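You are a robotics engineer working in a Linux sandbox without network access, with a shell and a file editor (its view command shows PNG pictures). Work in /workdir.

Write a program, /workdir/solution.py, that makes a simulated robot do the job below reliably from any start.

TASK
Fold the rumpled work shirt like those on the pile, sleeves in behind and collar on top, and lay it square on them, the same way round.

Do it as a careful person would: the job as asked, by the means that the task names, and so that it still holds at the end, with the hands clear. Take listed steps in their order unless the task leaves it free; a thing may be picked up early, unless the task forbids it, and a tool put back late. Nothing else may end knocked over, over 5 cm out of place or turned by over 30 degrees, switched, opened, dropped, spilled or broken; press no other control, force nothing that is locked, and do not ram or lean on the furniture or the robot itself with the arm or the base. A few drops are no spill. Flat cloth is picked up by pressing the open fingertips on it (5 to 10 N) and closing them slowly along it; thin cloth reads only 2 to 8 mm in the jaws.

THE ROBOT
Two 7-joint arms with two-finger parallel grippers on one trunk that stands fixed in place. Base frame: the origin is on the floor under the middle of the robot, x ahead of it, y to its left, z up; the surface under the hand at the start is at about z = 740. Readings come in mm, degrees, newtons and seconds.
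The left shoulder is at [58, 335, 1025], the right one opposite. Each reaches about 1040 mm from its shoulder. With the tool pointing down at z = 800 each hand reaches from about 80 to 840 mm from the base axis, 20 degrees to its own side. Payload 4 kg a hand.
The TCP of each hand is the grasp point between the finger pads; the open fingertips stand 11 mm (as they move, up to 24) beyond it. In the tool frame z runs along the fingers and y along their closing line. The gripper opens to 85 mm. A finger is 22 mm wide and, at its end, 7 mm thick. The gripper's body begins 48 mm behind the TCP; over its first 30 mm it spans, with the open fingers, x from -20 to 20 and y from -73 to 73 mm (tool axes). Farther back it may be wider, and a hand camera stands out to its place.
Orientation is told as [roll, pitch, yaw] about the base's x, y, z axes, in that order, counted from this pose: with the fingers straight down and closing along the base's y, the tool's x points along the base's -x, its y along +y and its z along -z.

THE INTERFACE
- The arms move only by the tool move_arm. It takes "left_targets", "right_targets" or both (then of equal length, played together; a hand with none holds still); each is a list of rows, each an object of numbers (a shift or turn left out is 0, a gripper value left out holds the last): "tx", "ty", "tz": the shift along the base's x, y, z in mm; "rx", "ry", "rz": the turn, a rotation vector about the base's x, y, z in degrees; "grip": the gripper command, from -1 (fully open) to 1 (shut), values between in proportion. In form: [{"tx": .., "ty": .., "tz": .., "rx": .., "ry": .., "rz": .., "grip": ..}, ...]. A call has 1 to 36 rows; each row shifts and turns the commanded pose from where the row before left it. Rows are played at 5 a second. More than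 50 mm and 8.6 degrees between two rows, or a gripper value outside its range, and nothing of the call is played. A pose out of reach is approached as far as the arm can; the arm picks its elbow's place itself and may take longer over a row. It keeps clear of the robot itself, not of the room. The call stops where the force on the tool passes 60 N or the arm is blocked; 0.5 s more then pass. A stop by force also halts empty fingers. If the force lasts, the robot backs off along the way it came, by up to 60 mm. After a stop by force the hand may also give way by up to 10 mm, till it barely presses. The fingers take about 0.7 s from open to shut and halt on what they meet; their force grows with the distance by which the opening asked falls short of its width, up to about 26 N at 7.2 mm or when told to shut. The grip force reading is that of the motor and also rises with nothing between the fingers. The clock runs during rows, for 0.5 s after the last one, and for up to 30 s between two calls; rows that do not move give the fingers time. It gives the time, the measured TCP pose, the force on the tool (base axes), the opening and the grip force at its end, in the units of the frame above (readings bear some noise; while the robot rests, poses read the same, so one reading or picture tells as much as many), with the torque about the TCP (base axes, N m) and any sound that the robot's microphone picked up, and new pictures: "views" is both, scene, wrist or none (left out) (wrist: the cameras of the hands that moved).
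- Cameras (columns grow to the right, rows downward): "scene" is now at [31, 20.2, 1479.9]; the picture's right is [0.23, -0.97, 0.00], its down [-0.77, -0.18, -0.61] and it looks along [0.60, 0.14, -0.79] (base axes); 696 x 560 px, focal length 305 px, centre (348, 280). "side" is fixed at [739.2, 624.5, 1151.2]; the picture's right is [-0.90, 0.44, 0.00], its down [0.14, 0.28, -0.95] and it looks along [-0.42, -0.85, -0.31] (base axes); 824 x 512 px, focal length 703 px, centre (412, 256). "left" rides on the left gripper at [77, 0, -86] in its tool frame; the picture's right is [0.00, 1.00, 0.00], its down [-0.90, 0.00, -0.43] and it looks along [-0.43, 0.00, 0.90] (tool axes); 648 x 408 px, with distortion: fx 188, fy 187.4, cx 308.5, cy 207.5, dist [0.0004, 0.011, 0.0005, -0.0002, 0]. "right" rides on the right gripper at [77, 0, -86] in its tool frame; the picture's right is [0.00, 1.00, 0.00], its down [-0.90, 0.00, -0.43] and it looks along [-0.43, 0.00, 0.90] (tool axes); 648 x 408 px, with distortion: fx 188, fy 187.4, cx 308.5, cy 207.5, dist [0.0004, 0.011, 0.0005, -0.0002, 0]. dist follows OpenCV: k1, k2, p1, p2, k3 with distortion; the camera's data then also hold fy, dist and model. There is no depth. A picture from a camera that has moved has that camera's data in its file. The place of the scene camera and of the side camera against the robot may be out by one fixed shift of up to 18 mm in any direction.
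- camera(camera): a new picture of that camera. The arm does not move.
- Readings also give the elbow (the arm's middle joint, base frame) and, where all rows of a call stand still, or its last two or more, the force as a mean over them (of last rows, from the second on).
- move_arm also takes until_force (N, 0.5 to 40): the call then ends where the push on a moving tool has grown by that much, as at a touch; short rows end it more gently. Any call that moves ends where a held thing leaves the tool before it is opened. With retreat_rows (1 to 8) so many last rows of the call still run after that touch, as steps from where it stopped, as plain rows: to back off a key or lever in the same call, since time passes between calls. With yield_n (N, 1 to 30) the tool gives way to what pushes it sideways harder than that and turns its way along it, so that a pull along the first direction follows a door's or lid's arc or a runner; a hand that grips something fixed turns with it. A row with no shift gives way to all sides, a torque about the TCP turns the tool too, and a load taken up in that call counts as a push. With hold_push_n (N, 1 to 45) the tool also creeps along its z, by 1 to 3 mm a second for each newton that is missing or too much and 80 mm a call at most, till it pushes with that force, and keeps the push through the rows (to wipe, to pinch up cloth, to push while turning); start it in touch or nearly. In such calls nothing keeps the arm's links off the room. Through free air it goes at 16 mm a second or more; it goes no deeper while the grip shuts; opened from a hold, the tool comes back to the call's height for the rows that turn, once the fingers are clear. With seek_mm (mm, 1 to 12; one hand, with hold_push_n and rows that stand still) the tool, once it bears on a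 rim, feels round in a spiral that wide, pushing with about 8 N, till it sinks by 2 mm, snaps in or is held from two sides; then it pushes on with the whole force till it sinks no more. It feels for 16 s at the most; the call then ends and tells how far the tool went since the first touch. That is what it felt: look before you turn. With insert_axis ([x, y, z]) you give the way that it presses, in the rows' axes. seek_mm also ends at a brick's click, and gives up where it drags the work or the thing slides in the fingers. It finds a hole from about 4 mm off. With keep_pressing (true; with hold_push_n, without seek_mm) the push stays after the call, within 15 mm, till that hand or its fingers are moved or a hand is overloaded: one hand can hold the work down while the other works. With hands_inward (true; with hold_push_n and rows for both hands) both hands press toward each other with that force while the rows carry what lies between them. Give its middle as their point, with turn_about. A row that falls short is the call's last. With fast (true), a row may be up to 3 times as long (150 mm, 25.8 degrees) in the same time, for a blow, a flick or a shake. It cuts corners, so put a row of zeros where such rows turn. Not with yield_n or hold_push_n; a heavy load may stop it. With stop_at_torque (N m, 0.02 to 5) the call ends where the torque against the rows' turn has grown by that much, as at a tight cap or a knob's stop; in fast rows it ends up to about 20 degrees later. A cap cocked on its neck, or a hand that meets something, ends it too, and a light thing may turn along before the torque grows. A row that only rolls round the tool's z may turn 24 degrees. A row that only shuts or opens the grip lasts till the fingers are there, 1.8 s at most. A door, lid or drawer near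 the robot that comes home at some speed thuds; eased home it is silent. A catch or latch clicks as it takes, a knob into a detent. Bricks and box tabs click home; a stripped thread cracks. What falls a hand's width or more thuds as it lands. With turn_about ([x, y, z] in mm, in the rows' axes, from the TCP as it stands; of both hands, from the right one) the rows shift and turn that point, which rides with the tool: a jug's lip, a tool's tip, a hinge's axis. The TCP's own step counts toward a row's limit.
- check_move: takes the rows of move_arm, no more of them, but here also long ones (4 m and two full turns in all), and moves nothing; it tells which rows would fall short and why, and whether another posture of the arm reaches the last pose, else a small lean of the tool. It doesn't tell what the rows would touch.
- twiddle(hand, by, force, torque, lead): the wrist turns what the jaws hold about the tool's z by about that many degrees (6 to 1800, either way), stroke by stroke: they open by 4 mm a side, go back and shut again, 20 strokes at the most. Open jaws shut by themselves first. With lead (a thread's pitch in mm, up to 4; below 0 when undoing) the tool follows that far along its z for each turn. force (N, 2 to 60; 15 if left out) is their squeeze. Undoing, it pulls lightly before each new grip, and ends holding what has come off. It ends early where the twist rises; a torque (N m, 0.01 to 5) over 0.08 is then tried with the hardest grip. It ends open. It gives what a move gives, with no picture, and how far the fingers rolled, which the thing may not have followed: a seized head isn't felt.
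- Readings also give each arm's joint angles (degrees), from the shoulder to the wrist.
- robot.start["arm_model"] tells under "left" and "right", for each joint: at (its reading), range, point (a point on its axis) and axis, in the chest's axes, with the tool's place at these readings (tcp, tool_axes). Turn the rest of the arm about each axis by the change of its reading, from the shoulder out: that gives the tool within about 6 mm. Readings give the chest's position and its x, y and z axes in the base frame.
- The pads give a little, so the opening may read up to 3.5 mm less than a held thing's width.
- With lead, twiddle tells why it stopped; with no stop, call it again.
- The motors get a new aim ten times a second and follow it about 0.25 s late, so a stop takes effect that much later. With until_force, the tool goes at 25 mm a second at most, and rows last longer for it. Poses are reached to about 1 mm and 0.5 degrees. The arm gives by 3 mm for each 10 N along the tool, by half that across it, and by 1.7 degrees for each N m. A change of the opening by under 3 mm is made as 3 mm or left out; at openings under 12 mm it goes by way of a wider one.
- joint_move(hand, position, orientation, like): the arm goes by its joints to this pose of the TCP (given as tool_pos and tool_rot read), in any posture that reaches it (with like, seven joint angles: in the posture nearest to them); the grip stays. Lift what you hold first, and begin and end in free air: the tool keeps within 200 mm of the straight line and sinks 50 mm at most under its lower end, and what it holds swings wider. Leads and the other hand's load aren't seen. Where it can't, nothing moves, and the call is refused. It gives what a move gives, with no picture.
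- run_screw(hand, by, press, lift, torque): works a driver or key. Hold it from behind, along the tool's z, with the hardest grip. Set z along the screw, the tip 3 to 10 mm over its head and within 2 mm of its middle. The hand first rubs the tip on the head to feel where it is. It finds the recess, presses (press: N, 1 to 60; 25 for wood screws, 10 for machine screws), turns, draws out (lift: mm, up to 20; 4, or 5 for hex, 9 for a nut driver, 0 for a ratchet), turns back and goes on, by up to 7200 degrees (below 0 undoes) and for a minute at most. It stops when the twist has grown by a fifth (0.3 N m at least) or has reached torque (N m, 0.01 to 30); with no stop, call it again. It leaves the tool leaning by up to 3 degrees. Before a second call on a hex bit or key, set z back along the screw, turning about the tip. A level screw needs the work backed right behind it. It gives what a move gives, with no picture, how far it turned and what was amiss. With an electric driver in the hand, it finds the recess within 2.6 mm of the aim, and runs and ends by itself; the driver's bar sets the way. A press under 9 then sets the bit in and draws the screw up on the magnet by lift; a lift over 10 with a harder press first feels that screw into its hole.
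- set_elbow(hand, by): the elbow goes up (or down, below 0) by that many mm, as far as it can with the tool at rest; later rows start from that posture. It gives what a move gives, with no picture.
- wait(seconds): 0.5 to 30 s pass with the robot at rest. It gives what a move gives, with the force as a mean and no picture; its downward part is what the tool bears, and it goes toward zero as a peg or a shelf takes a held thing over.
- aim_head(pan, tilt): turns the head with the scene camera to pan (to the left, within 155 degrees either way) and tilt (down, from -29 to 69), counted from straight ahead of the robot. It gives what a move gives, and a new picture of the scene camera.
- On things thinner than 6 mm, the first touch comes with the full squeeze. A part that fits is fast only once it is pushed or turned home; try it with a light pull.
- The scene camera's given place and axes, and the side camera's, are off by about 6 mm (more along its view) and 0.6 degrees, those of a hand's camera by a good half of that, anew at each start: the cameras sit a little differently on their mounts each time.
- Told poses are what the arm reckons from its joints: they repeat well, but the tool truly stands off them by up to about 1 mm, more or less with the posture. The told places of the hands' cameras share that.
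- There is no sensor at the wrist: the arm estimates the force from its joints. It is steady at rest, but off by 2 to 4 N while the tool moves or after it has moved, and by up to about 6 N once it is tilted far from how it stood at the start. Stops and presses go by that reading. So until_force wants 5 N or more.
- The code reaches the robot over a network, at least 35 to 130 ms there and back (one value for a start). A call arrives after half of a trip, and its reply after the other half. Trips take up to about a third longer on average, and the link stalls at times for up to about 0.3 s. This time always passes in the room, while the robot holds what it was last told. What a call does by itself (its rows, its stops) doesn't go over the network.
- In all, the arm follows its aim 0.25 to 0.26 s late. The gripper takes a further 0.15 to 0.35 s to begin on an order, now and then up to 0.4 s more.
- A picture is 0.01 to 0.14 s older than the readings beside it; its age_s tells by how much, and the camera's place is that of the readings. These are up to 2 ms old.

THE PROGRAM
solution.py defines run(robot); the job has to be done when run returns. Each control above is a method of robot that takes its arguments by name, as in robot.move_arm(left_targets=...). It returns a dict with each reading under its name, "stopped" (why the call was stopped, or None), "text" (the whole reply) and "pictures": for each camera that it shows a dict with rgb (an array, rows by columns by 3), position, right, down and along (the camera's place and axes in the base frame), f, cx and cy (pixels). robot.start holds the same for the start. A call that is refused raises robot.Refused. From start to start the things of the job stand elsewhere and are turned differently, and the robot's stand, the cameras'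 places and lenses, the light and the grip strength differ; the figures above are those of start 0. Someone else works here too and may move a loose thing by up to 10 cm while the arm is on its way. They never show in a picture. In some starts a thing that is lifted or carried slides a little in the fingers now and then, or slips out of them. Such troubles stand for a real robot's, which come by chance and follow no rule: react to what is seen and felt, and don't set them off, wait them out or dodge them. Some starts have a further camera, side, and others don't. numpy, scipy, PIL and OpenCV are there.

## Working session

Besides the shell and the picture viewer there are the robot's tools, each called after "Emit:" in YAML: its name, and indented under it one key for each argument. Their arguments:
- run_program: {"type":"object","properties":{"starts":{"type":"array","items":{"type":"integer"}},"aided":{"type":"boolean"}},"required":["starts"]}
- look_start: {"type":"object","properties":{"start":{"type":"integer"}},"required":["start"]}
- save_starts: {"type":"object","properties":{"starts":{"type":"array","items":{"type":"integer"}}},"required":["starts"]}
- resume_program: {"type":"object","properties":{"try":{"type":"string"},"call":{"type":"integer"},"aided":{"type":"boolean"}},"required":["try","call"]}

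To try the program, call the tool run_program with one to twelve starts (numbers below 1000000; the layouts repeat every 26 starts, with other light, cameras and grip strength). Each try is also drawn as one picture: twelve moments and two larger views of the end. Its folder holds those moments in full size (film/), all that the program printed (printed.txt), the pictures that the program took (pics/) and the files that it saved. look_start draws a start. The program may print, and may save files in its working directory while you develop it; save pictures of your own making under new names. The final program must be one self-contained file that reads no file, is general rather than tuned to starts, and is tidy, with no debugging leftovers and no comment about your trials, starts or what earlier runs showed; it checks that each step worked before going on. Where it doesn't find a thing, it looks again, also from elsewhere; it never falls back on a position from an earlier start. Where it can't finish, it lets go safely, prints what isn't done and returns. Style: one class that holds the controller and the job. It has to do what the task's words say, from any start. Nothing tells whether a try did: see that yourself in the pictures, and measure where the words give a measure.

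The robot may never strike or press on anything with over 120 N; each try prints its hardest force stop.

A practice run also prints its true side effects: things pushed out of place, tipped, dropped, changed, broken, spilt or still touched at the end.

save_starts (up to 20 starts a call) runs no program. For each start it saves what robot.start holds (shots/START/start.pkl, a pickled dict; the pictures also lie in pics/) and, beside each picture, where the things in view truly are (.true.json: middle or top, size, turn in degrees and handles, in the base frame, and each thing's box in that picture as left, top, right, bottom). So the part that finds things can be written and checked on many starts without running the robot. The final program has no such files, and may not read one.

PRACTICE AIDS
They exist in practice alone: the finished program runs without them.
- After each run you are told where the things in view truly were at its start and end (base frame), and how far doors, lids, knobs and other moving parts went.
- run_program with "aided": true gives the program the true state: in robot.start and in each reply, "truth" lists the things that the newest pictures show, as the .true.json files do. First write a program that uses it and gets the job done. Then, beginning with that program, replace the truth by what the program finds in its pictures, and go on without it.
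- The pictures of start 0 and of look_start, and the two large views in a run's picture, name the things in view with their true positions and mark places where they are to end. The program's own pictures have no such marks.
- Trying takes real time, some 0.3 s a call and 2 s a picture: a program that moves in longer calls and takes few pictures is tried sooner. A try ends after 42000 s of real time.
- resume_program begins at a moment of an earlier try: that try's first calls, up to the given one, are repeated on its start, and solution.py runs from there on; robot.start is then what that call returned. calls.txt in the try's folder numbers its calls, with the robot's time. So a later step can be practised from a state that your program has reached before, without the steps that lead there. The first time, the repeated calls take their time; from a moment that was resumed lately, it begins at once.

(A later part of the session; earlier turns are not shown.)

```bash
cd /workdir && sed -n 1,420p src/base.py
```

```text
"""Spread out a rumpled T-shirt, fold it like those on the pile and lay it on them."""
import re

import cv2
import numpy as np
from scipy.optimize import minimize
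from scipy.spatial.transform import Rotation

HANDS = ("left", "right")
SHOULDER = {"left": np.array([58.0, 335.0, 1025.0]), "right": np.array([58.0, -335.0, 1025.0])}
UPPER_ARM, FOREARM, WRIST_TO_TIPS, TCP_TO_TIPS, CAMERA_OUT = 421.0, 314.0, 332.0, 22.0, 77.0
TABLE, TABLE_DEPTH, PILE_TOP = 740.0, 720.0, 779.0
UP = np.array([0.0, 0.0, 1.0])
LEANS = np.radians(np.arange(-40, 121))

# Top view of the table: rows run toward the robot, columns to its right.
CELL, X_MAX, Y_MAX = 2.0, 1140.0, 1100.0
MAP_X, MAP_Y = np.meshgrid(np.arange(X_MAX, 100, -CELL), np.arange(Y_MAX, -Y_MAX, -CELL), indexing="ij")

# Half outlines in mm (across, toward the collar): the shirt from its hem, a folded one from its middle.
SHIRT = np.array([(0, 0), (240, 0), (240, 400), (292, 395), (365, 525), (207, 600), (88, 645), (75, 660),
                  (40, 644), (0, 640)], float)
FOLDED = np.array([(0, -179), (115, -176), (134, -165), (138, 140), (88, 165), (75, 180), (40, 166), (0, 163)], float)
FOLD, FOLDED_LENGTH = 140.0, 366.0  # half the width of a folded shirt, and its length
GROWTH = 22.0  # a folded shirt gets this much longer by being hung from its fold
TOLERANCE = 25.0
SHOULDER_HOLD = np.array([262.0, 574.0])  # where the sleeve's upper edge is in line with the side seam
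HEAP_PINCH = {"width": 56.0, "scoop": 8.0, "descent": (170, 80, 50, 25, 10)}
RIGHT, LEFT, NEAR = np.array([-0.2, -1.0]), np.array([-0.2, 1.0]), np.array([-1.0, 0.4])
ATTEMPTS, MOST_LAYS = 4, 18

BLUE = 0.33  # cloth is at least this much bluer than the table
ONE_LAYER, TWO_LAYERS, ALL_LAYERS = 1.1, 2.0, 5.0  # the least that the jaws read with so much cloth in them
NEAREST_HANG = 240.0  # hanging cloth stays this far ahead of the robot's middle


class Setback(Exception):
    """A step did not work out."""


class Slip(Setback):
    """A hand that should hold cloth is empty."""


def unit(v):
    return np.asarray(v, float) / (np.linalg.norm(v) + 1e-9)


def heading(v):
    return float(np.degrees(np.arctan2(v[1], v[0])))


def toward(degrees):
    return np.array([np.cos(np.radians(degrees)), np.sin(np.radians(degrees))])


def wrap(degrees, period=360.0):
    return (degrees + period / 2) % period - period / 2


def above(xy, height):
    return np.array([xy[0], xy[1], TABLE + height])


def whole(half):
    """The closed outline that has this right half."""
    return np.vstack([half, half[-2::-1] * [-1, 1]])


def sample(line, step=10.0):
    """Evenly spaced points of a counter-clockwise line, and their outward normals."""
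    points, normals = [], []
    for a, b in zip(line[:-1], line[1:]):
        count = max(1, int(round(np.linalg.norm(b - a) / step)))
        points += [a + (b - a) * (i + 0.5) / count for i in range(count)]
        normals += [unit([b[1] - a[1], a[0] - b[0]])] * count
    return np.array(points), np.array(normals)


def to_cell(xy):
    xy = np.asarray(xy, float)
    return np.stack([Y_MAX - xy[..., 1], X_MAX - xy[..., 0]], -1) / CELL


def to_xy(cell):
    cell = np.asarray(cell, float)
    return np.stack([X_MAX - cell[..., 1] * CELL, Y_MAX - cell[..., 0] * CELL], -1)


def region(polygon, grow=0.0):
    """The map cells inside a polygon, or within `grow` mm of it."""
    mask = np.zeros(MAP_X.shape, np.uint8)
    corners = [np.round(to_cell(polygon)).astype(np.int32)]
    cv2.fillPoly(mask, corners, 1)
    if grow:
        cv2.polylines(mask, corners, True, 1, int(2 * grow / CELL))
    return mask > 0


def outlines(mask, least_area):
    """The outer outlines of a mask's patches in the base frame, largest first."""
    mask = cv2.morphologyEx(mask.astype(np.uint8), cv2.MORPH_OPEN, np.ones((3, 3), np.uint8))
    found = cv2.findContours(mask, cv2.RETR_EXTERNAL, cv2.CHAIN_APPROX_NONE)[0]
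    found = sorted(found, key=cv2.contourArea, reverse=True)
    return [to_xy(c[:, 0]) for c in found if cv2.contourArea(c) * CELL ** 2 >= least_area]


def centre(outline):
    moments = cv2.moments(np.float32(outline))
    return np.array([moments["m10"], moments["m01"]]) / moments["m00"]


def depth_map(outline):
    """For each map cell, how far it lies inside the outline (negative outside)."""
    inside = region(outline).astype(np.uint8)
    return CELL * (cv2.distanceTransform(inside, cv2.DIST_L2, 5) - cv2.distanceTransform(1 - inside, cv2.DIST_L2, 5))


def lookup(image, xy):
    cells = to_cell(xy).astype(np.float32).reshape(-1, np.shape(xy)[-2], 2)
    values = cv2.remap(image, cells, None, cv2.INTER_LINEAR, borderMode=cv2.BORDER_REPLICATE)
    return values.reshape(np.shape(xy)[:-1])


def place(pose, points):
    """Pattern points on the table; a pose is (x, y, heading of the collar)."""
    along = toward(pose[2])
    return np.asarray(pose[:2]) + np.asarray(points, float) @ np.array([[along[1], -along[0]], along])


def unplace(pose, points):
    along = toward(pose[2])
    return (np.asarray(points, float) - pose[:2]) @ np.array([[along[1], -along[0]], along]).T


def misfit(depth, inner, outer, cap):
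    """How badly points 6 mm inside and outside a pattern's edge agree with a depth map."""
    error = (np.abs(lookup(depth, inner) - 6) + np.abs(lookup(depth, outer) + 6)) / 2
    return np.minimum(error, cap).mean(-1)


def refine(depth, edge, pose, cap=15.0):
    """The pose near the given one at which a pattern's edge fits best, and its misfit."""
    inner, outer = edge[0] - 6 * edge[1], edge[0] + 6 * edge[1]
    middle = edge[0].mean(0)
    start = np.append(place(pose, middle), pose[2])
    best = minimize(lambda p: misfit(depth, place(p, inner - middle), place(p, outer - middle), cap), start,
                    method="Nelder-Mead", options={"initial_simplex": start + np.vstack([np.zeros(3), np.diag([8, 8, 3])]),
                                                   "xatol": 0.2, "fatol": 0.01})
    return np.append(place(best.x, -middle), best.x[2]), float(best.fun)


def search(depth, outline, edge, anchor, headings):
    """The best pose of a pattern's edge with its anchor point somewhere on the outline."""
    spots = outline[::5, None]
    tried = []
    for angle in headings:
        inner, outer = (place((0, 0, angle), edge[0] + side * edge[1] - anchor) for side in (-6, 6))
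        cost = misfit(depth, spots + inner, spots + outer, 80.0)
        tried.append((cost.min(), angle, spots[cost.argmin(), 0] - place((0, 0, angle), anchor)))
    tried.sort(key=lambda entry: entry[0])
    return min((refine(depth, edge, (*origin, angle), 80.0) for _, angle, origin in tried[:4]), key=lambda fit: fit[1])


def project(picture, points):
    """Pixel places of base-frame points, and whether each lies well in front of the camera."""
    rays = (points - picture["position"]).astype(np.float32)
    ahead = rays @ np.float32(picture["along"])
    seen = ahead > 0.45 * np.linalg.norm(rays, axis=-1)
    ahead = np.maximum(ahead, 1.0)
    x, y = rays @ np.float32(picture["right"]) / ahead, rays @ np.float32(picture["down"]) / ahead
    x, y = np.clip(x, -3, 3), np.clip(y, -3, 3)
    k1, k2, p1, p2, k3 = picture.get("dist", np.zeros(5))
    r2 = x * x + y * y
    radial = 1 + r2 * (k1 + r2 * (k2 + r2 * k3))
    u = picture["cx"] + picture["f"] * (x * radial + 2 * p1 * x * y + p2 * (r2 + 2 * x * x))
    v = picture["cy"] + picture.get("fy", picture["f"]) * (y * radial + p1 * (r2 + 2 * y * y) + 2 * p2 * x * y)
    return u.astype(np.float32), v.astype(np.float32), seen


def table_tint(tints):
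    """The typical value among those near to grey, which is the table in this camera's colour cast."""
    tint = 0.05
    for reach in (0.3, 0.2):
        near = tints[np.abs(tints - tint) < reach]
        tint = np.median(near) if len(near) else tint
    return tint


def top_view(pictures, height):
    """Hand-camera pictures merged on a level plane: colours, and how much bluer than the table they are."""
    points = np.dstack([MAP_X, MAP_Y, np.full_like(MAP_X, height)])
    total = np.zeros(MAP_X.shape + (4,), np.float32)
    weights = np.full(MAP_X.shape, 1e-12, np.float32)
    for picture in pictures:
        u, v, seen = project(picture, points)
        clear_rows = picture["cy"] + 0.13 * picture["f"]  # the gripper fills the rows below
        margin = np.minimum(np.minimum(u, picture["rgb"].shape[1] - 1 - u), np.minimum(v, clear_rows - v))
        nearness = 2e5 / ((points - picture["position"]) ** 2).sum(-1)
        weight = (np.clip(margin / 15, 0, 1) * seen * nearness ** 4).astype(np.float32)
        smooth = cv2.GaussianBlur(picture["rgb"].astype(np.float32), (0, 0), 0.7)
        colours = cv2.remap(smooth, u, v, cv2.INTER_LINEAR)
        blue = np.log((colours[..., 2] + 6) / (colours[..., 0] + 6))
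        blue -= table_tint(blue[(weight > 0.004) & (MAP_X > 380) & (MAP_X < 900)])
        total += weight[..., None] * np.dstack([colours, blue])
        weights += weight
    total /= weights[..., None]
    return total[..., :3], total[..., 3]


def least_lean(hand, tip, outward, duck=0.0):
    """The least lean of the fingers toward `outward` (degrees) with which the arm reaches `tip`, or None.

    With `duck` (up to 1) the hand leans more, which keeps its wrist from under the other arm.
    """
    wanted = duck * np.clip((np.linalg.norm((tip - SHOULDER[hand])[:2]) - 400) / 10, 0, 40)
    leans = LEANS[np.argsort(np.abs(LEANS - np.radians(wanted)), kind="stable")]
    fingers = np.column_stack([np.outer(np.sin(leans), outward), -np.cos(leans)])
    wrist = tip - WRIST_TO_TIPS * fingers - SHOULDER[hand]
    reach = np.linalg.norm(wrist, axis=1)
    level = np.copysign(np.hypot(wrist[:, 0], wrist[:, 1]) + 1e-6, wrist[:, :2] @ (tip - SHOULDER[hand])[:2])
    bend = np.arccos(np.clip((reach ** 2 + FOREARM ** 2 - UPPER_ARM ** 2) / (2 * reach * FOREARM), -1, 1))
    rise = np.arctan2(wrist[:, 2], level) - bend
    forearm = np.column_stack([wrist[:, :2] * (np.cos(rise) / level)[:, None], np.sin(rise)])
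    fits = (reach < 718) & (reach > 275) & ((forearm * fingers).sum(1) > -0.25) & (rise - leans > -1.24)
    return float(np.degrees(leans[fits.argmax()])) if fits.any() else None


def leaning(outward, degrees):
    return Rotation.from_rotvec(np.array([outward[1], -outward[0], 0.0]) * degrees, degrees=True)


def attitude(hand, tip, yaw, duck=0.0):
    """The hand's orientation at `tip`: turned by `yaw`, and as upright as its reach allows."""
    offset = tip - SHOULDER[hand]
    outward = unit(offset[:2])
    lean = least_lean(hand, tip, outward, duck)
    if lean is None:
        lean = np.degrees(np.arctan2(np.linalg.norm(offset[:2]), -offset[2]))
    return leaning(outward, lean) * Rotation.from_euler("z", yaw, degrees=True)


def yaw_for(hand, xy, closing):
    """Of the two yaws that close the fingers along `closing`, the one with the camera on the outer side."""
    neutral = heading(np.asarray(xy[:2]) - SHOULDER[hand][:2]) + 180
    return neutral + wrap(closing - 90 - neutral, 180)


def opening(width):
    return float(np.clip(1 - width / 42.5, -1, 1))


def retraction(width):
    """How far the fingertips stand back from the fingertip point at this opening."""
    return 55.15 - np.sqrt(57.15 ** 2 - (width / 2 - 5.5) ** 2)


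class View:
    """The shirt as seen from above."""

    def __init__(self, colours, blue, outline):
        self.colours, self.blue, self.outline = colours, blue, outline
        self.depth = depth_map(outline)

    def nearest(self, xy):
        return self.outline[np.linalg.norm(self.outline - xy, axis=1).argmin()]

    def farthest(self, direction):
        return self.outline[(self.outline @ direction).argmax()]

    def normal(self, xy):
        """The way out of the cloth at a point of the outline."""
        ring = np.array([toward(angle) for angle in range(0, 360, 10)])
        return -unit((np.clip(lookup(self.depth, xy + 35 * ring), -4, 4)[:, None] * ring).sum(0))

    def rim(self, xy, give=35.0, inset=13.0):
        """Where and how to pinch the rim nearest to a point: (place, closing heading, its leeway)."""
        point = self.nearest(xy)
        normal = self.normal(point)
        return point - inset * normal, heading(normal), give

    def follow(self, before, pose, guess, up_to=np.inf):
        """The new pose of what lay at `pose` in an earlier view, by its outline left of `up_to` mm across."""
        points, normals = sample(unplace(pose, before.outline[::8]))
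        unchanged = points[:, 0] < up_to
        return refine(self.depth, (points[unchanged], normals[unchanged]), guess)[0]

    def lettering(self):
        """The places of the white print on the chest."""
        inside = self.depth > 10
        if not inside.any():
            return np.zeros((0, 2))
        red = self.colours[..., 0]
        white = inside & (red > 1.55 * np.median(red[inside])) & (self.blue < 0.6 * np.median(self.blue[inside]))
        return np.column_stack([MAP_X[white], MAP_Y[white]])

    def face_up(self, pose):
        return (np.linalg.norm(self.lettering() - place(pose, (0, 470)), axis=1) < 130).sum() > 40

    def side(self, sign):
        """Pose and misfit of the shirt's side seam, sleeve and shoulder: +1 right of the collar, -1 left of it."""
        points, normals = sample(np.vstack([(210, 0), SHIRT[1:]]))
        return search(self.depth, self.outline, (points * [sign, 1], normals * [sign, 1]),
                      np.array([240.0 * sign, 300.0]), range(0, 360, 6))

    def frame(self, guess, half_width):
        """Pose on the line from the hem's middle to the collar, hem corners, neck, and the collar's misfit."""
        points, normals = sample(whole(SHIRT), 6.0)
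        top = (points[:, 1] > 500) & (np.abs(points[:, 0]) < min(half_width, 200))
        collar, cost = min((refine(self.depth, (points[top], normals[top]), np.append(place(guess, shift), guess[2]))
                            for shift in ((0, 0), (-25, 0), (25, 0), (0, -25))), key=lambda fit: fit[1])
        corners = {sign: self.farthest(place((0, 0, guess[2]), (sign, -1.3))) for sign in (1, -1)}
        hem, neck = (corners[1] + corners[-1]) / 2, place(collar, SHIRT[-1])
        return np.append(hem, heading(neck - hem)), corners, np.append(neck, collar[2]), cost

    def hem_corner(self, pose, sign):
        expected = place(pose, (240 * sign, 0))
        near = self.outline[np.linalg.norm(self.outline - expected, axis=1) < 110]
        return near[(near @ place((0, 0, pose[2]), (0.7 * sign, -1))).argmax()] if len(near) else self.nearest(expected)

    def package(self, guess):
        """The pose of the folded shirt: in the middle of its fold, heading between its sides."""
        fold = self.ends(guess, 0)[0]
        middles = [place(guess, (self.edges(guess, fold + along).mean(), fold + along)) for along in range(40, 261, 20)]
        direction = np.polyfit(np.arange(len(middles)), middles, 1)[0]
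        pose = np.append(np.mean(middles, axis=0), heading(direction))
        return np.append(place(pose, (0, np.mean([self.ends(pose, across)[0] for across in (-90, 0, 90)]))), pose[2])

    def length(self, pose):
        """From the fold of the folded shirt to the tips of its collar."""
        return max(self.ends(pose, across)[1] for across in range(-90, 91, 15))

    def edges(self, pose, along):
        """The outline's left and right end, across the shirt, at this distance from the hem."""
        points = unplace(pose, self.outline)
        across = points[np.abs(points[:, 1] - along) < 6, 0]
        return np.array([across.min(), across.max()]) if len(across) else np.zeros(2)

    def ends(self, pose, across):
        """The outline's lower and upper end, along the shirt, at this distance from its middle line."""
        points = unplace(pose, self.outline)
        along = points[np.abs(points[:, 0] - across) < 6, 1]
        return np.array([along.min(), along.max()]) if len(along) else np.zeros(2)

    def creases(self, pose, half_width, start, end):
        """The share of a panel of the shirt that shows the dark lines of creases."""
        panel = region(place(pose, [(-half_width, start), (half_width, start), (half_width, end), (-half_width, end)]))
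        shade = cv2.GaussianBlur(np.log(self.colours[..., 2] + 6), (0, 0), 1.5)
        dark = cv2.morphologyEx(shade, cv2.MORPH_BLACKHAT, np.ones((11, 11), np.uint8)) > 0.07
        return float(dark[panel & (self.depth > 12)].sum() / panel.sum())


class ShirtFolder:
    def __init__(self, robot):
        self.robot = robot
        self.state = dict(robot.start)
        self.yaw = {hand: 180.0 for hand in HANDS}
        self.duck = {hand: 0.0 for hand in HANDS}
        self.holding = set()
        self.edge = 230.0
        self.middle, self.axis, self.room = 0.0, 550.0, 760.0
        self.pile = self.pile_home = None
        self.lays, self.on_pile, self.strict = 0, False, True
        self.bias = {hand: np.zeros(3) for hand in HANDS}

    # ---- moving ----

    def call(self, control, **arguments):
        reply = getattr(self.robot, control)(**arguments)
        self.state.update(reply)
        for hand, picture in (reply.get("pictures") or {}).items():
            if hand in HANDS:
                picture["position"] = picture["position"] - self.orientation(hand).apply(self.bias[hand])
        return reply

    def orientation(self, hand):
        return Rotation.from_euler("xyz", self.state[hand + "_tool_rot"], degrees=True)

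    def tip(self, hand):
        return np.array(self.state[hand + "_tool_pos"]) - TCP_TO_TIPS * self.orientation(hand).apply(UP)

    def swivel(self, hand):
        """By how many degrees the elbow stands turned from its highest place; positive is away from the other arm."""
        wrist = self.tip(hand) + WRIST_TO_TIPS * self.orientation(hand).apply(UP) - SHOULDER[hand]
        elbow = self.state[hand + "_elbow"] - SHOULDER[hand]
        sideways = unit(np.cross(UP, wrist))
        turn = np.degrees(np.arctan2(elbow @ sideways, elbow @ np.cross(unit(wrist), sideways)))
        return float(turn if hand == "left" else -turn)

    def play(self, poses, fast=False, views="none", resumed=0):
        """Take the hands through equally long lists of (fingertip point, orientation, grip or None)."""
        most_mm, most_degrees = (100.0, 20.0) if fast else (49.5, 8.5)
        steps, stages = {hand: [] for hand in poses}, []
        last = {hand: (np.array(self.state[hand + "_tool_pos"]), self.orientation(hand)) for hand in poses}
        for number, stage in enumerate(zip(*poses.values())):
            changes = {}
            for hand, (tip, orientation, grip) in zip(poses, stage):
                tcp = tip + TCP_TO_TIPS * orientation.apply(UP)
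                changes[hand] = (tcp - last[hand][0], (orientation * last[hand][1].inv()).as_rotvec(degrees=True), grip)
                last[hand] = (tcp, orientation)
            count = 1 + int(max(max(np.linalg.norm(shift) / most_mm, np.linalg.norm(turn) / most_degrees)
                                for shift, turn, _ in changes.values()))
            stages += [number] * count
            for hand, (shift, turn, grip) in changes.items():
                row = dict(zip(("tx", "ty", "tz", "rx", "ry", "rz"), (np.append(shift, turn) / count).tolist()))
                steps[hand] += [row if grip is None else dict(row, grip=grip)] * count
        for first in range(0, len(stages), 36):
            reply = self.call("move_arm", fast=fast, views=views if first + 36 >= len(stages) else "none",
                              **{hand + "_targets": rows[first:first + 36] for hand, rows in steps.items()})
            slip = re.search(r"row (\d+).*left the tool", reply["stopped"] or "")
            if slip and resumed < 3 and self.hold() >= ONE_LAYER:
                number = stages[min(first + int(slip.group(1)), len(stages)) - 1]
                return self.play({hand: way[number:] for hand, way in poses.items()}, fast, views, resumed + 1)
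            if slip:
                raise Slip("the cloth slipped out of the fingers")
            if reply["stopped"]:
                raise Setback(f"the arms were stopped ({reply['stopped']})")
        for hand in poses:
            if np.linalg.norm(np.array(self.state[hand + "_tool_pos"]) - last[hand][0]) > 25:
                raise Setback(f"the {hand} hand fell short")
```

```bash
cd /workdir && sed -n 420,800p src/base.py
```

```text
                raise Setback(f"the {hand} hand fell short")
        return reply

    def glide(self, ways, step=46.0, ease=2, yaws=None, straighten=False, views="none"):
        """Move the fingertips together along polylines, starting and ending gently."""
        lines = {hand: np.vstack([self.tip(hand), way]) for hand, way in ways.items()}
        turns = {hand: (yaws or {}).get(hand, self.yaw[hand]) - self.yaw[hand] for hand in ways}
        legs = np.max([np.linalg.norm(np.diff(line, axis=0), axis=1) for line in lines.values()], axis=0)
        marks = np.append(0, np.cumsum(legs + 1e-6))
        count = ease + 1 + int(max(marks[-1] / step, max(map(abs, turns.values())) / (step / 7)))
        pace = np.minimum(ease + 1, np.minimum(np.arange(1, count + 1), np.arange(count, 0, -1)))
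        poses = {}
        for hand, line in lines.items():
            poses[hand] = []
            for done in np.cumsum(pace) / pace.sum():
                tip = np.array([np.interp(done * marks[-1], marks, line[:, axis]) for axis in range(3)])
                duck = self.duck[hand] * (1 - done * straighten)
                poses[hand].append((tip, attitude(hand, tip, self.yaw[hand] + done * turns[hand], duck), None))
            self.yaw[hand] += turns[hand]
            self.duck[hand] = duck
        return self.play(poses, fast=step > 48, views=views)

    def home(self, hands=HANDS):
        for hand in hands:
            side = np.sign(SHOULDER[hand][1])
            self.call("joint_move", hand=hand, position=[480, 290 * side, 1100], orientation=[0, 0, 180],
                      like=[6, 20, 0, 75, 0, 85, -6 * side])
            self.yaw[hand], self.duck[hand] = 180.0, 0.0

    def park(self, hand, y):
        """Take an idle hand at least as far to its own side as `y`."""
        tip = self.tip(hand)
        if (y - tip[1]) * SHOULDER[hand][1] > 0:
            self.glide({hand: [[440, y, 1075]]}, step=90, ease=1, yaws={hand: 180.0})

    def raise_elbows(self, hands=HANDS):
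        """Turning the wrists makes the elbows wander; put them back on top."""
        for hand in hands:
            if abs(self.swivel(hand)) > 9:
                self.call("set_elbow", hand=hand, by=300)

    # ---- seeing ----

    def scan(self, columns):
        """Hand-camera pictures of the table's whole depth; `columns` gives the y of each hand that looks."""
        rows = [(self.edge + 150, 0.0), (min(self.edge + 420, 640.0), max(0.0, (self.edge - 200) / 9))]
        if np.mean([self.tip(hand)[0] for hand in columns]) > self.edge + 300:
            rows.reverse()
        pictures = []
        for x, lean in rows:
            poses = {}
            for hand, y in columns.items():
                tip = np.array([x + 5 * lean, y, 1075.0])
                upright = attitude(hand, tip, 180.0)
                tilted = leaning((1, 0), lean) * Rotation.from_euler("z", 180, degrees=True)
                poses[hand] = [(tip, tilted if lean and (least_lean(hand, tip, (1, 0)) or 0) < lean else upright, -1.0)]
                self.yaw[hand] = 180.0
            reply = self.play(poses, fast=True, views="wrist")
            pictures += [reply["pictures"][hand] for hand in columns]
        self.raise_elbows()
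        return pictures

    def find_workspace(self):
        """Find the table's edge, the pile, and the free stretch of table between it and the other things."""
        for columns in ({"left": 290, "right": -290}, {"left": 450, "right": -150}):
            pictures = self.scan(columns)
            blue = top_view(pictures, PILE_TOP - 7)[1]
            fits = [self.fit_pile(outline) for outline in outlines(blue > BLUE, 50000)]
            if fits and min(cost for _, cost in fits) < 14:
                break
        else:
            raise Setback("the pile was not found")
        self.pile = min(fits, key=lambda fit: fit[1])[0]
        colours, blue = top_view(pictures, TABLE + 4)
        rows, columns = (MAP_X[:, 0] < 430) & (MAP_X[:, 0] > 170), np.abs(MAP_Y[0]) < 350
        band, bare = colours[rows][:, columns], (blue[rows][:20, columns] < 0.2).all(0)
        change = np.median(np.abs(band / (np.median(band[:20], axis=0) + 1) - 1).max(-1)[:, bare], axis=1)
        self.edge = float(MAP_X[rows, 0][np.argmax(change > 0.22)]) if change.max() > 0.22 else 200.0
        grey = colours.mean(-1)
        other = (grey > 1.3 * cv2.medianBlur(np.minimum(grey, 255).astype(np.uint8), 91)) | (blue < -0.35)
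        other &= (MAP_X > self.edge + 30) & (MAP_X < self.edge + 450) & (cv2.erode(grey, np.ones((25, 25))) > 5)
        for outline in outlines(blue > 0.25, 15000):
            other &= ~region(outline, 25)
        self.locate_pile()
        right = self.pile_edge() + 8
        left = min([y for y in (o[:, 1].min() for o in outlines(other, 400)) if y > right + 300], default=right + 780)
        self.room = left - right
        self.middle = float(np.clip(100, min(right + 380, (left + right) / 2), max(left - 380, (left + right) / 2)))
        self.axis = max(self.edge + 305, 595.0)

    def calibrate(self, hand, xy, height):
        """Find how far a hand's camera sees things off their place: look at the cloth at `xy` twice, half a turn apart."""
        target = np.append(xy, height)
        outward = unit((target - SHOULDER[hand])[:2])
        neutral = heading(outward) + 180
        for lean in range(0, 50, 5):
            tilt = leaning(outward, lean)
            needed = least_lean(hand, target + tilt.apply([0, 0, 330]) + np.append(20 * outward, 0), outward)
            if needed is not None and needed <= lean:
                break
        self.glide({hand: [target + tilt.apply([0, 0, 330])]}, step=90, ease=1, yaws={hand: neutral})
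        seen = []
        for yaw in (neutral - 90, neutral, neutral + 90, neutral):
            turn = tilt * Rotation.from_euler("z", yaw, degrees=True)
            tip = target + turn.apply([CAMERA_OUT * (yaw != neutral), 0, 330])
            reply = self.play({hand: [(tip, turn, -1.0)]}, fast=True, views="none" if yaw == neutral else "wrist")
            self.raise_elbows([hand])
            if yaw != neutral:
                near = np.hypot(MAP_X - xy[0], MAP_Y - xy[1]) < 260
                patches = outlines((top_view([reply["pictures"][hand]], height)[1] > BLUE) & near, 8000)
                seen += [(centre(patch), turn) for patch in patches[:1]]
        if len(seen) == 2 and np.linalg.norm(seen[0][0] - seen[1][0]) < 30:
            self.bias[hand] += seen[0][1].inv().apply(np.append(seen[0][0] - seen[1][0], 0) / 2) * [1, 1, 0]
        self.note("bias " + hand, bias=self.bias[hand], lean=lean)

    @staticmethod
    def fit_pile(outline):
        depth = depth_map(outline)
        return min((refine(depth, sample(whole(FOLDED)), (*outline.mean(0), angle), 30.0) for angle in (-20, 0, 20)),
                   key=lambda fit: fit[1])

    def pile_edge(self):
        """The y of the pile's leftmost point."""
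        return place(self.pile, whole(FOLDED))[:, 1].max()

    def view_pile(self, height):
        """The pile, with whatever cloth touches it, seen from straight above."""
        self.park("left", self.pile[1] + 560)
        for shift in (0, 100, -100):
            colours, blue = top_view(self.scan({"right": max(self.pile[1] + shift, -640.0)}), height)
            patches = outlines((blue > BLUE) & region(place(self.pile, whole(FOLDED)), 220), 50000)
            if patches:
                return View(colours, blue, min(patches, key=lambda patch: np.linalg.norm(centre(patch) - self.pile[:2])))
        raise Setback("the pile was not found again")

    def locate_pile(self):
        """Measure the bare pile; returns its view."""
        for _ in range(3):
            view, before = self.view_pile(PILE_TOP - 6), self.pile
            self.pile = self.fit_pile(view.outline)[0]
            if np.linalg.norm(self.pile[:2] - before[:2]) < 80:
                break
        return view

    def survey(self, height=4.0):
        """Look for the shirt on the free part of the table, then more widely."""
        for spread in (210, 340):
            columns = {"left": min(self.middle + spread, 720.0), "right": self.middle - spread}
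            view = self.shirt_in(*top_view(self.scan(columns), TABLE + height))
            if view:
                return view
        raise Setback("the shirt was not found")

    def shirt_in(self, colours, blue):
        """The view of the largest patch of cloth beside the pile, or None."""
        pile = np.vstack([place(self.pile, whole(FOLDED)) + shift for shift in ((0, 6), (30, -70), (-30, -70))])
        cloth = (blue > BLUE) & ~region(cv2.convexHull(np.float32(pile))[:, 0], 12) & (MAP_X > self.edge - 90)
        patches = outlines(cloth, 8000)
        return View(colours, blue, patches[0]) if patches else None

    # ---- handling cloth ----

    def pinch_pose(self, hand, xy, normal, give, floor=0.0, scoop=0.0, duck=0.0, hover=105.0):
        """Fingertip point, orientation, yaw and awkwardness of a pinch with both fingertips on the table."""
        options = []
        for closing in normal + np.linspace(-give, give, 9):
            outward = toward(closing + 90)
            radial = outward @ unit(xy - SHOULDER[hand][:2])
            outward = outward * np.sign(radial + 1e-6)
            under_wrist = xy + WRIST_TO_TIPS * np.radians(scoop) * toward(closing)
            leans = [least_lean(hand, above(under_wrist, height), outward, duck) for height in (floor, floor + hover - 40)]
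            if None not in leans and max(map(abs, leans)) < 56:
                lean, yaw = max(leans, key=abs), yaw_for(hand, xy, closing)
                turn = leaning(outward, lean) * leaning(toward(closing), -scoop) * Rotation.from_euler("z", yaw, degrees=True)
                tip = above(xy, floor + 9 * abs(np.sin(np.radians(lean))))
                options.append((tip, turn, yaw, (not duck) * abs(lean) + 0.15 * abs(closing - normal) + 80 * duck * (1 - abs(radial))))
        return min(options, key=lambda option: option[3], default=(None, None, None, np.inf))

    def approach(self, goals, width, height=105.0):
        """Turn the wrists where they are, then bring each hand to hover over its (fingertip point, orientation, yaw)."""
        ready, hover = {}, {}
        for hand, (tip, turn, self.yaw[hand]) in goals.items():
            ready[hand] = [(self.tip(hand), attitude(hand, self.tip(hand), self.yaw[hand]), opening(width))]
            hover[hand] = [(tip + height * turn.apply(UP) + rise * UP, turn, None) for rise in (40, 0)]
        for poses in (ready, hover):
            self.play(poses, fast=True)
            self.raise_elbows(goals)

    def pinch(self, spots, width=44.0, floor=0.5, scoop=0.0, lift=30.0, descent=(105, 14, 5)):
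        """Press the open fingertips on the cloth at each hand's spot, shut them, lift, and check the hold."""
        goals = {hand: self.pinch_pose(hand, *spot, floor, scoop, self.duck[hand], descent[0])[:3] for hand, spot in spots.items()}
        if any(tip is None for tip, _, _ in goals.values()):
            raise Setback("the cloth is out of reach")
        self.approach(goals, width, descent[0])
        grasp = {hand: [(tip + height * UP, turn, None) for height in descent[1:]]
                 + [(tip, turn, None), (tip, turn, 1.0), (tip + lift * UP, turn, None)] for hand, (tip, turn, _) in goals.items()}
        self.holding |= set(spots)
        self.play(grasp)
        self.check_hold()

    def pinch_layers(self, rims, width=50.0, floor=0.0):
        """Pinch a thick edge: the inner finger rests on top while the outer one slides along the table toward it."""
        stages, goals, count = {}, {}, int(width / 12)
        for hand, (xy, normal, give) in rims.items():
            yaw = self.pinch_pose(hand, xy - width / 2 * toward(normal), normal, give, floor, 24.0, self.duck[hand])[2]
            if yaw is None:
                raise Setback("the cloth is out of reach")
            closing = normal + wrap(yaw + 90 - normal, 180)
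            stages[hand] = []
            for gap, scoop in zip(np.linspace(width, 14, count), np.linspace(10, 24, count)):
                height = floor + (gap / 2 + 7) * np.sin(np.radians(scoop)) - retraction(gap)
                middle = xy - (width - gap / 2) * toward(closing)
                tip, turn, _, _ = self.pinch_pose(hand, middle, closing, 0.0, height, scoop, self.duck[hand])
                if tip is None:
                    raise Setback("the cloth is out of reach")
                stages[hand].append((tip, turn, opening(gap)))
            goals[hand] = (*stages[hand][0][:2], yaw)
        self.approach(goals, width)
        self.holding |= set(rims)
        self.play({hand: [(poses[0][0] + height * UP, poses[0][1], None) for height in (22, 9, 0)]
                   for hand, poses in stages.items()})
        self.play({hand: poses[1:] + [(*poses[-1][:2], 1.0)] for hand, poses in stages.items()})
        self.check_hold()

    def take(self, view, choose, least=TWO_LAYERS, pinch=None, width=44.0, floor=0.5, **how):
        """Pinch the spots that `choose` finds in a view; after a poor hold, look again and open wider.

        Returns the places that are held and the view in which they were found.
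        """
        for attempt in range(3):
            spots = choose(view)
            try:
                (pinch or self.pinch)(spots, width + 12 * (attempt > 0), min(floor, 2.0) if attempt else floor, **how)
                if self.hold() >= least or attempt == 2:
                    return {hand: spot[0] for hand, spot in spots.items()}, view
            except Slip:
                pass
            self.glide({hand: [above(self.tip(hand)[:2], 12)] for hand in spots}, ease=0)
            self.release({hand: 35 * toward(spot[1]) for hand, spot in spots.items()}, width=30)
            before, view = view, self.survey()
            if np.linalg.norm(centre(view.outline) - centre(before.outline)) > 30:
                raise Setback("the shirt was moved")
        raise Setback("the cloth could not be pinched")

    def hold(self):
        """The thinnest hold of the hands that should hold cloth."""
        return min((self.state[hand + "_width"] for hand in self.holding), default=np.inf)

    def check_hold(self):
        if self.hold() < ONE_LAYER:
            raise Slip("a hand holds no cloth")

    def carry(self, ways, **options):
        self.glide(ways, **options)
        self.check_hold()

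    def release(self, wipes, width=24.0):
        """Open the fingers a little and stroke outward by each hand's shift, which lays the pinched end flat."""
        poses = {}
        for hand, shift in wipes.items():
            tip, turn = self.tip(hand), self.orientation(hand)
            way = [tip + np.append(shift, 0) / 2, tip + np.append(shift, 0), tip + np.append(shift, 90)]
            poses[hand] = [(tip, turn, opening(width))] + [
                (p, attitude(hand, p, self.yaw[hand], self.duck[hand]), None) for p in way]
            self.duck[hand] = 0.0
        self.holding -= set(wipes)
        self.play(poses)

    def lay(self, ends, drop, turn=0.0):
        """Hang the cloth from both hands, then let it down moving away from the robot till they are at `ends`."""
        far = np.mean([xy[0] for xy in ends.values()])
        travel = min(drop + 12, far - NEAREST_HANG)

        def way(*stations):
            return {hand: [above((far - travel + ahead, xy[1]) + ahead / travel * np.array([xy[0] - far, 0]), height)
                           for ahead, height in stations] for hand, xy in ends.items()}

        yaws = {hand: yaw_for(hand, ends[hand], self.yaw[hand] + 90) for hand in HANDS}
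        yaws = {hand: self.yaw[hand] + np.clip(yaws[hand] + turn - self.yaw[hand], -60, 60) for hand in HANDS}
        self.carry(way((0, drop + 40)), step=85, ease=3, yaws=yaws)
        self.carry(way((15, travel - 20), (0.8 * travel, 0.22 * travel), (travel, 8)), ease=1)
        self.release({"left": np.array([38.0, 15.0]), "right": np.array([38.0, -15.0])})

    def put_down(self, hand):
        """Let the shirt down from one hand on the free part of the table."""
        x, y = self.edge + 250, max(min(self.middle, 250.0), self.pile_edge() + 220)
        self.park(*(("right", y - 330) if hand == "left" else ("left", y + 330)))
        self.carry({hand: [above((x, y), 740)]}, step=80, ease=3, yaws={hand: 180.0}, straighten=True)
        self.carry({hand: [above((x, y + 50), 70)]}, step=60, ease=1)
        self.release({hand: np.array([0.0, 10.0])}, width=70)

    def let_go(self):
        """After a setback: put down what is still held up, and clear the hands."""
        held = [hand for hand in HANDS if hand in self.holding and self.state[hand + "_width"] >= ONE_LAYER
                and self.tip(hand)[2] > PILE_TOP + 60]
        self.holding = set(held[:1])
        for hand in HANDS:
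            if hand not in self.holding:
                tip = self.tip(hand)
                self.play({hand: [(tip, self.orientation(hand), opening(50))]})
                if tip[2] < 950:
                    back = np.append(30 * unit(SHOULDER[hand][:2] - tip[:2]), 0)
                    self.glide({hand: [tip + 60 * UP, tip + back + 200 * UP]}, step=70, ease=0, straighten=True)
        for hand in held[:1]:
            self.put_down(hand)
        self.home()

    # ---- spreading the shirt out ----

    def lay_by_diagonal(self, view, direction, floor):
        """Hang the shirt from its outermost spot in a direction, take its lowest corner too, and lay it out.

        Returns the two places at which it was let go.
        """
        def choose(seen):
            outermost = seen.farthest(direction)
            return seen.rim(outermost, give=40) if direction is NEAR else seen.rim(outermost, give=55, inset=28)

        x, y = self.edge + 210, min(self.middle - 170, 170.0)
        if self.pinch_pose("left", *choose(view), floor, 8, hover=170)[0] is None:
            self.park("left", choose(view)[0][1] + 330)
            self.take(view, lambda seen: {"right": choose(seen)}, ONE_LAYER, floor=2.0, **HEAP_PINCH)
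            self.put_down("right")
            return []
        self.park("right", min(y - 260, choose(view)[0][1] - 340))
        self.take(view, lambda seen: {"left": choose(seen)}, ONE_LAYER, floor=floor, **({} if direction is NEAR else HEAP_PINCH))
        self.park("right", y - 260)
        self.carry({"left": [above((x, y), 860)]}, step=90, ease=3, yaws={"left": 180.0})
        lookout = [x - 20, y - 200, 1030]
        self.carry({"left": [above((x, y + 10), 770), above((x, y + 380), 420)], "right": [self.tip("right"), lookout]},
                   step=60, ease=1, yaws={"right": 180.0})
        tail = self.pinch_tail(lookout)
        half = min(y + 780 - tail[1], 720.0, self.room - 70) / 2
        far = min(self.edge + 530, 850.0)
        ends = {"left": np.array([far, self.middle + half - 10]), "right": np.array([far, self.middle - half - 10])}
        self.lay(ends, 530)
        return list(ends.values())

    def pinch_tail(self, lookout):
        """Pinch with the right hand the end of the shirt that trails on the table from the left; returns its place."""
        for attempt in range(4):
            view = self.shirt_in(*top_view([self.call("camera", camera="right")["pictures"]["right"]], TABLE + 4))
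            spot = view and view.rim(view.farthest([0, -1]), give=40, inset=13 + 6 * attempt)
            if not spot or spot[0][1] > self.tip("left")[1] - 130:
                self.carry({"left": [self.tip("left") + [0, 90, -90]]}, ease=1)
                continue
            try:
                self.pinch({"right": spot}, min(44 + 14 * attempt, 72))
                return spot[0]
            except Slip:
                self.holding.discard("right")
                self.check_hold()
                self.play({"right": [(self.tip("right"), self.orientation("right"), -1.0)]})
                self.glide({"right": [lookout]}, step=90, ease=0, yaws={"right": 180.0})
        raise Setback("the lowest corner could not be pinched")

    def lay_by_side(self, view, pose, sign, lies_open):
        """Take one side by its shoulder and hem corner, and lay the shirt along the table with that side farthest."""
        def choose(seen):
            return {"left": seen.rim(place(pose, SHOULDER_HOLD * [sign, 1]), give=30),
                    "right": seen.rim(seen.hem_corner(pose, sign), give=40)}

        held, _ = self.take(view, choose)
        between = held["left"] - held["right"]
        span = np.clip(np.linalg.norm(between) + 2, 530, 580) if lies_open else 540.0
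        hem = self.middle - 330
        ends = {"left": np.array([self.axis + 208, hem + span]), "right": np.array([self.axis + 208, hem])}
        self.lay(ends, SHIRT[:, 0].max() + SHOULDER_HOLD[0] - 10, turn=wrap(90 - heading(between)) / 2)
        return [ends["right"] + [30, -15]]

    def open_pose(self, view):
        """The shirt's pose if it lies open with its collar to the left, else None; and its flaws, under 1 if flat."""
        points, normals = sample(whole(SHIRT))
        body = np.abs(points[:, 0]) < 241
        guess = search(view.depth, view.outline, (points[body], normals[body]), np.zeros(2), range(66, 120, 6))[0]
        pose, corners, neck, cost = view.frame(guess, 200)
        length, skew = np.linalg.norm(neck[:2] - pose[:2]), abs(wrap(neck[2] - pose[2]))
        slant = abs(wrap(heading(corners[-1] - corners[1]) - 90 - pose[2]))
        width = min(np.ptp(view.edges(pose, along)) for along in (40, 200, 330))
        creases = view.creases(pose, FOLD, 30, 600)
        self.note("flat?", pose=pose, collar=cost, length=length, skew=skew, hem=slant, width=width, up=view.face_up(pose), creases=creases)
```

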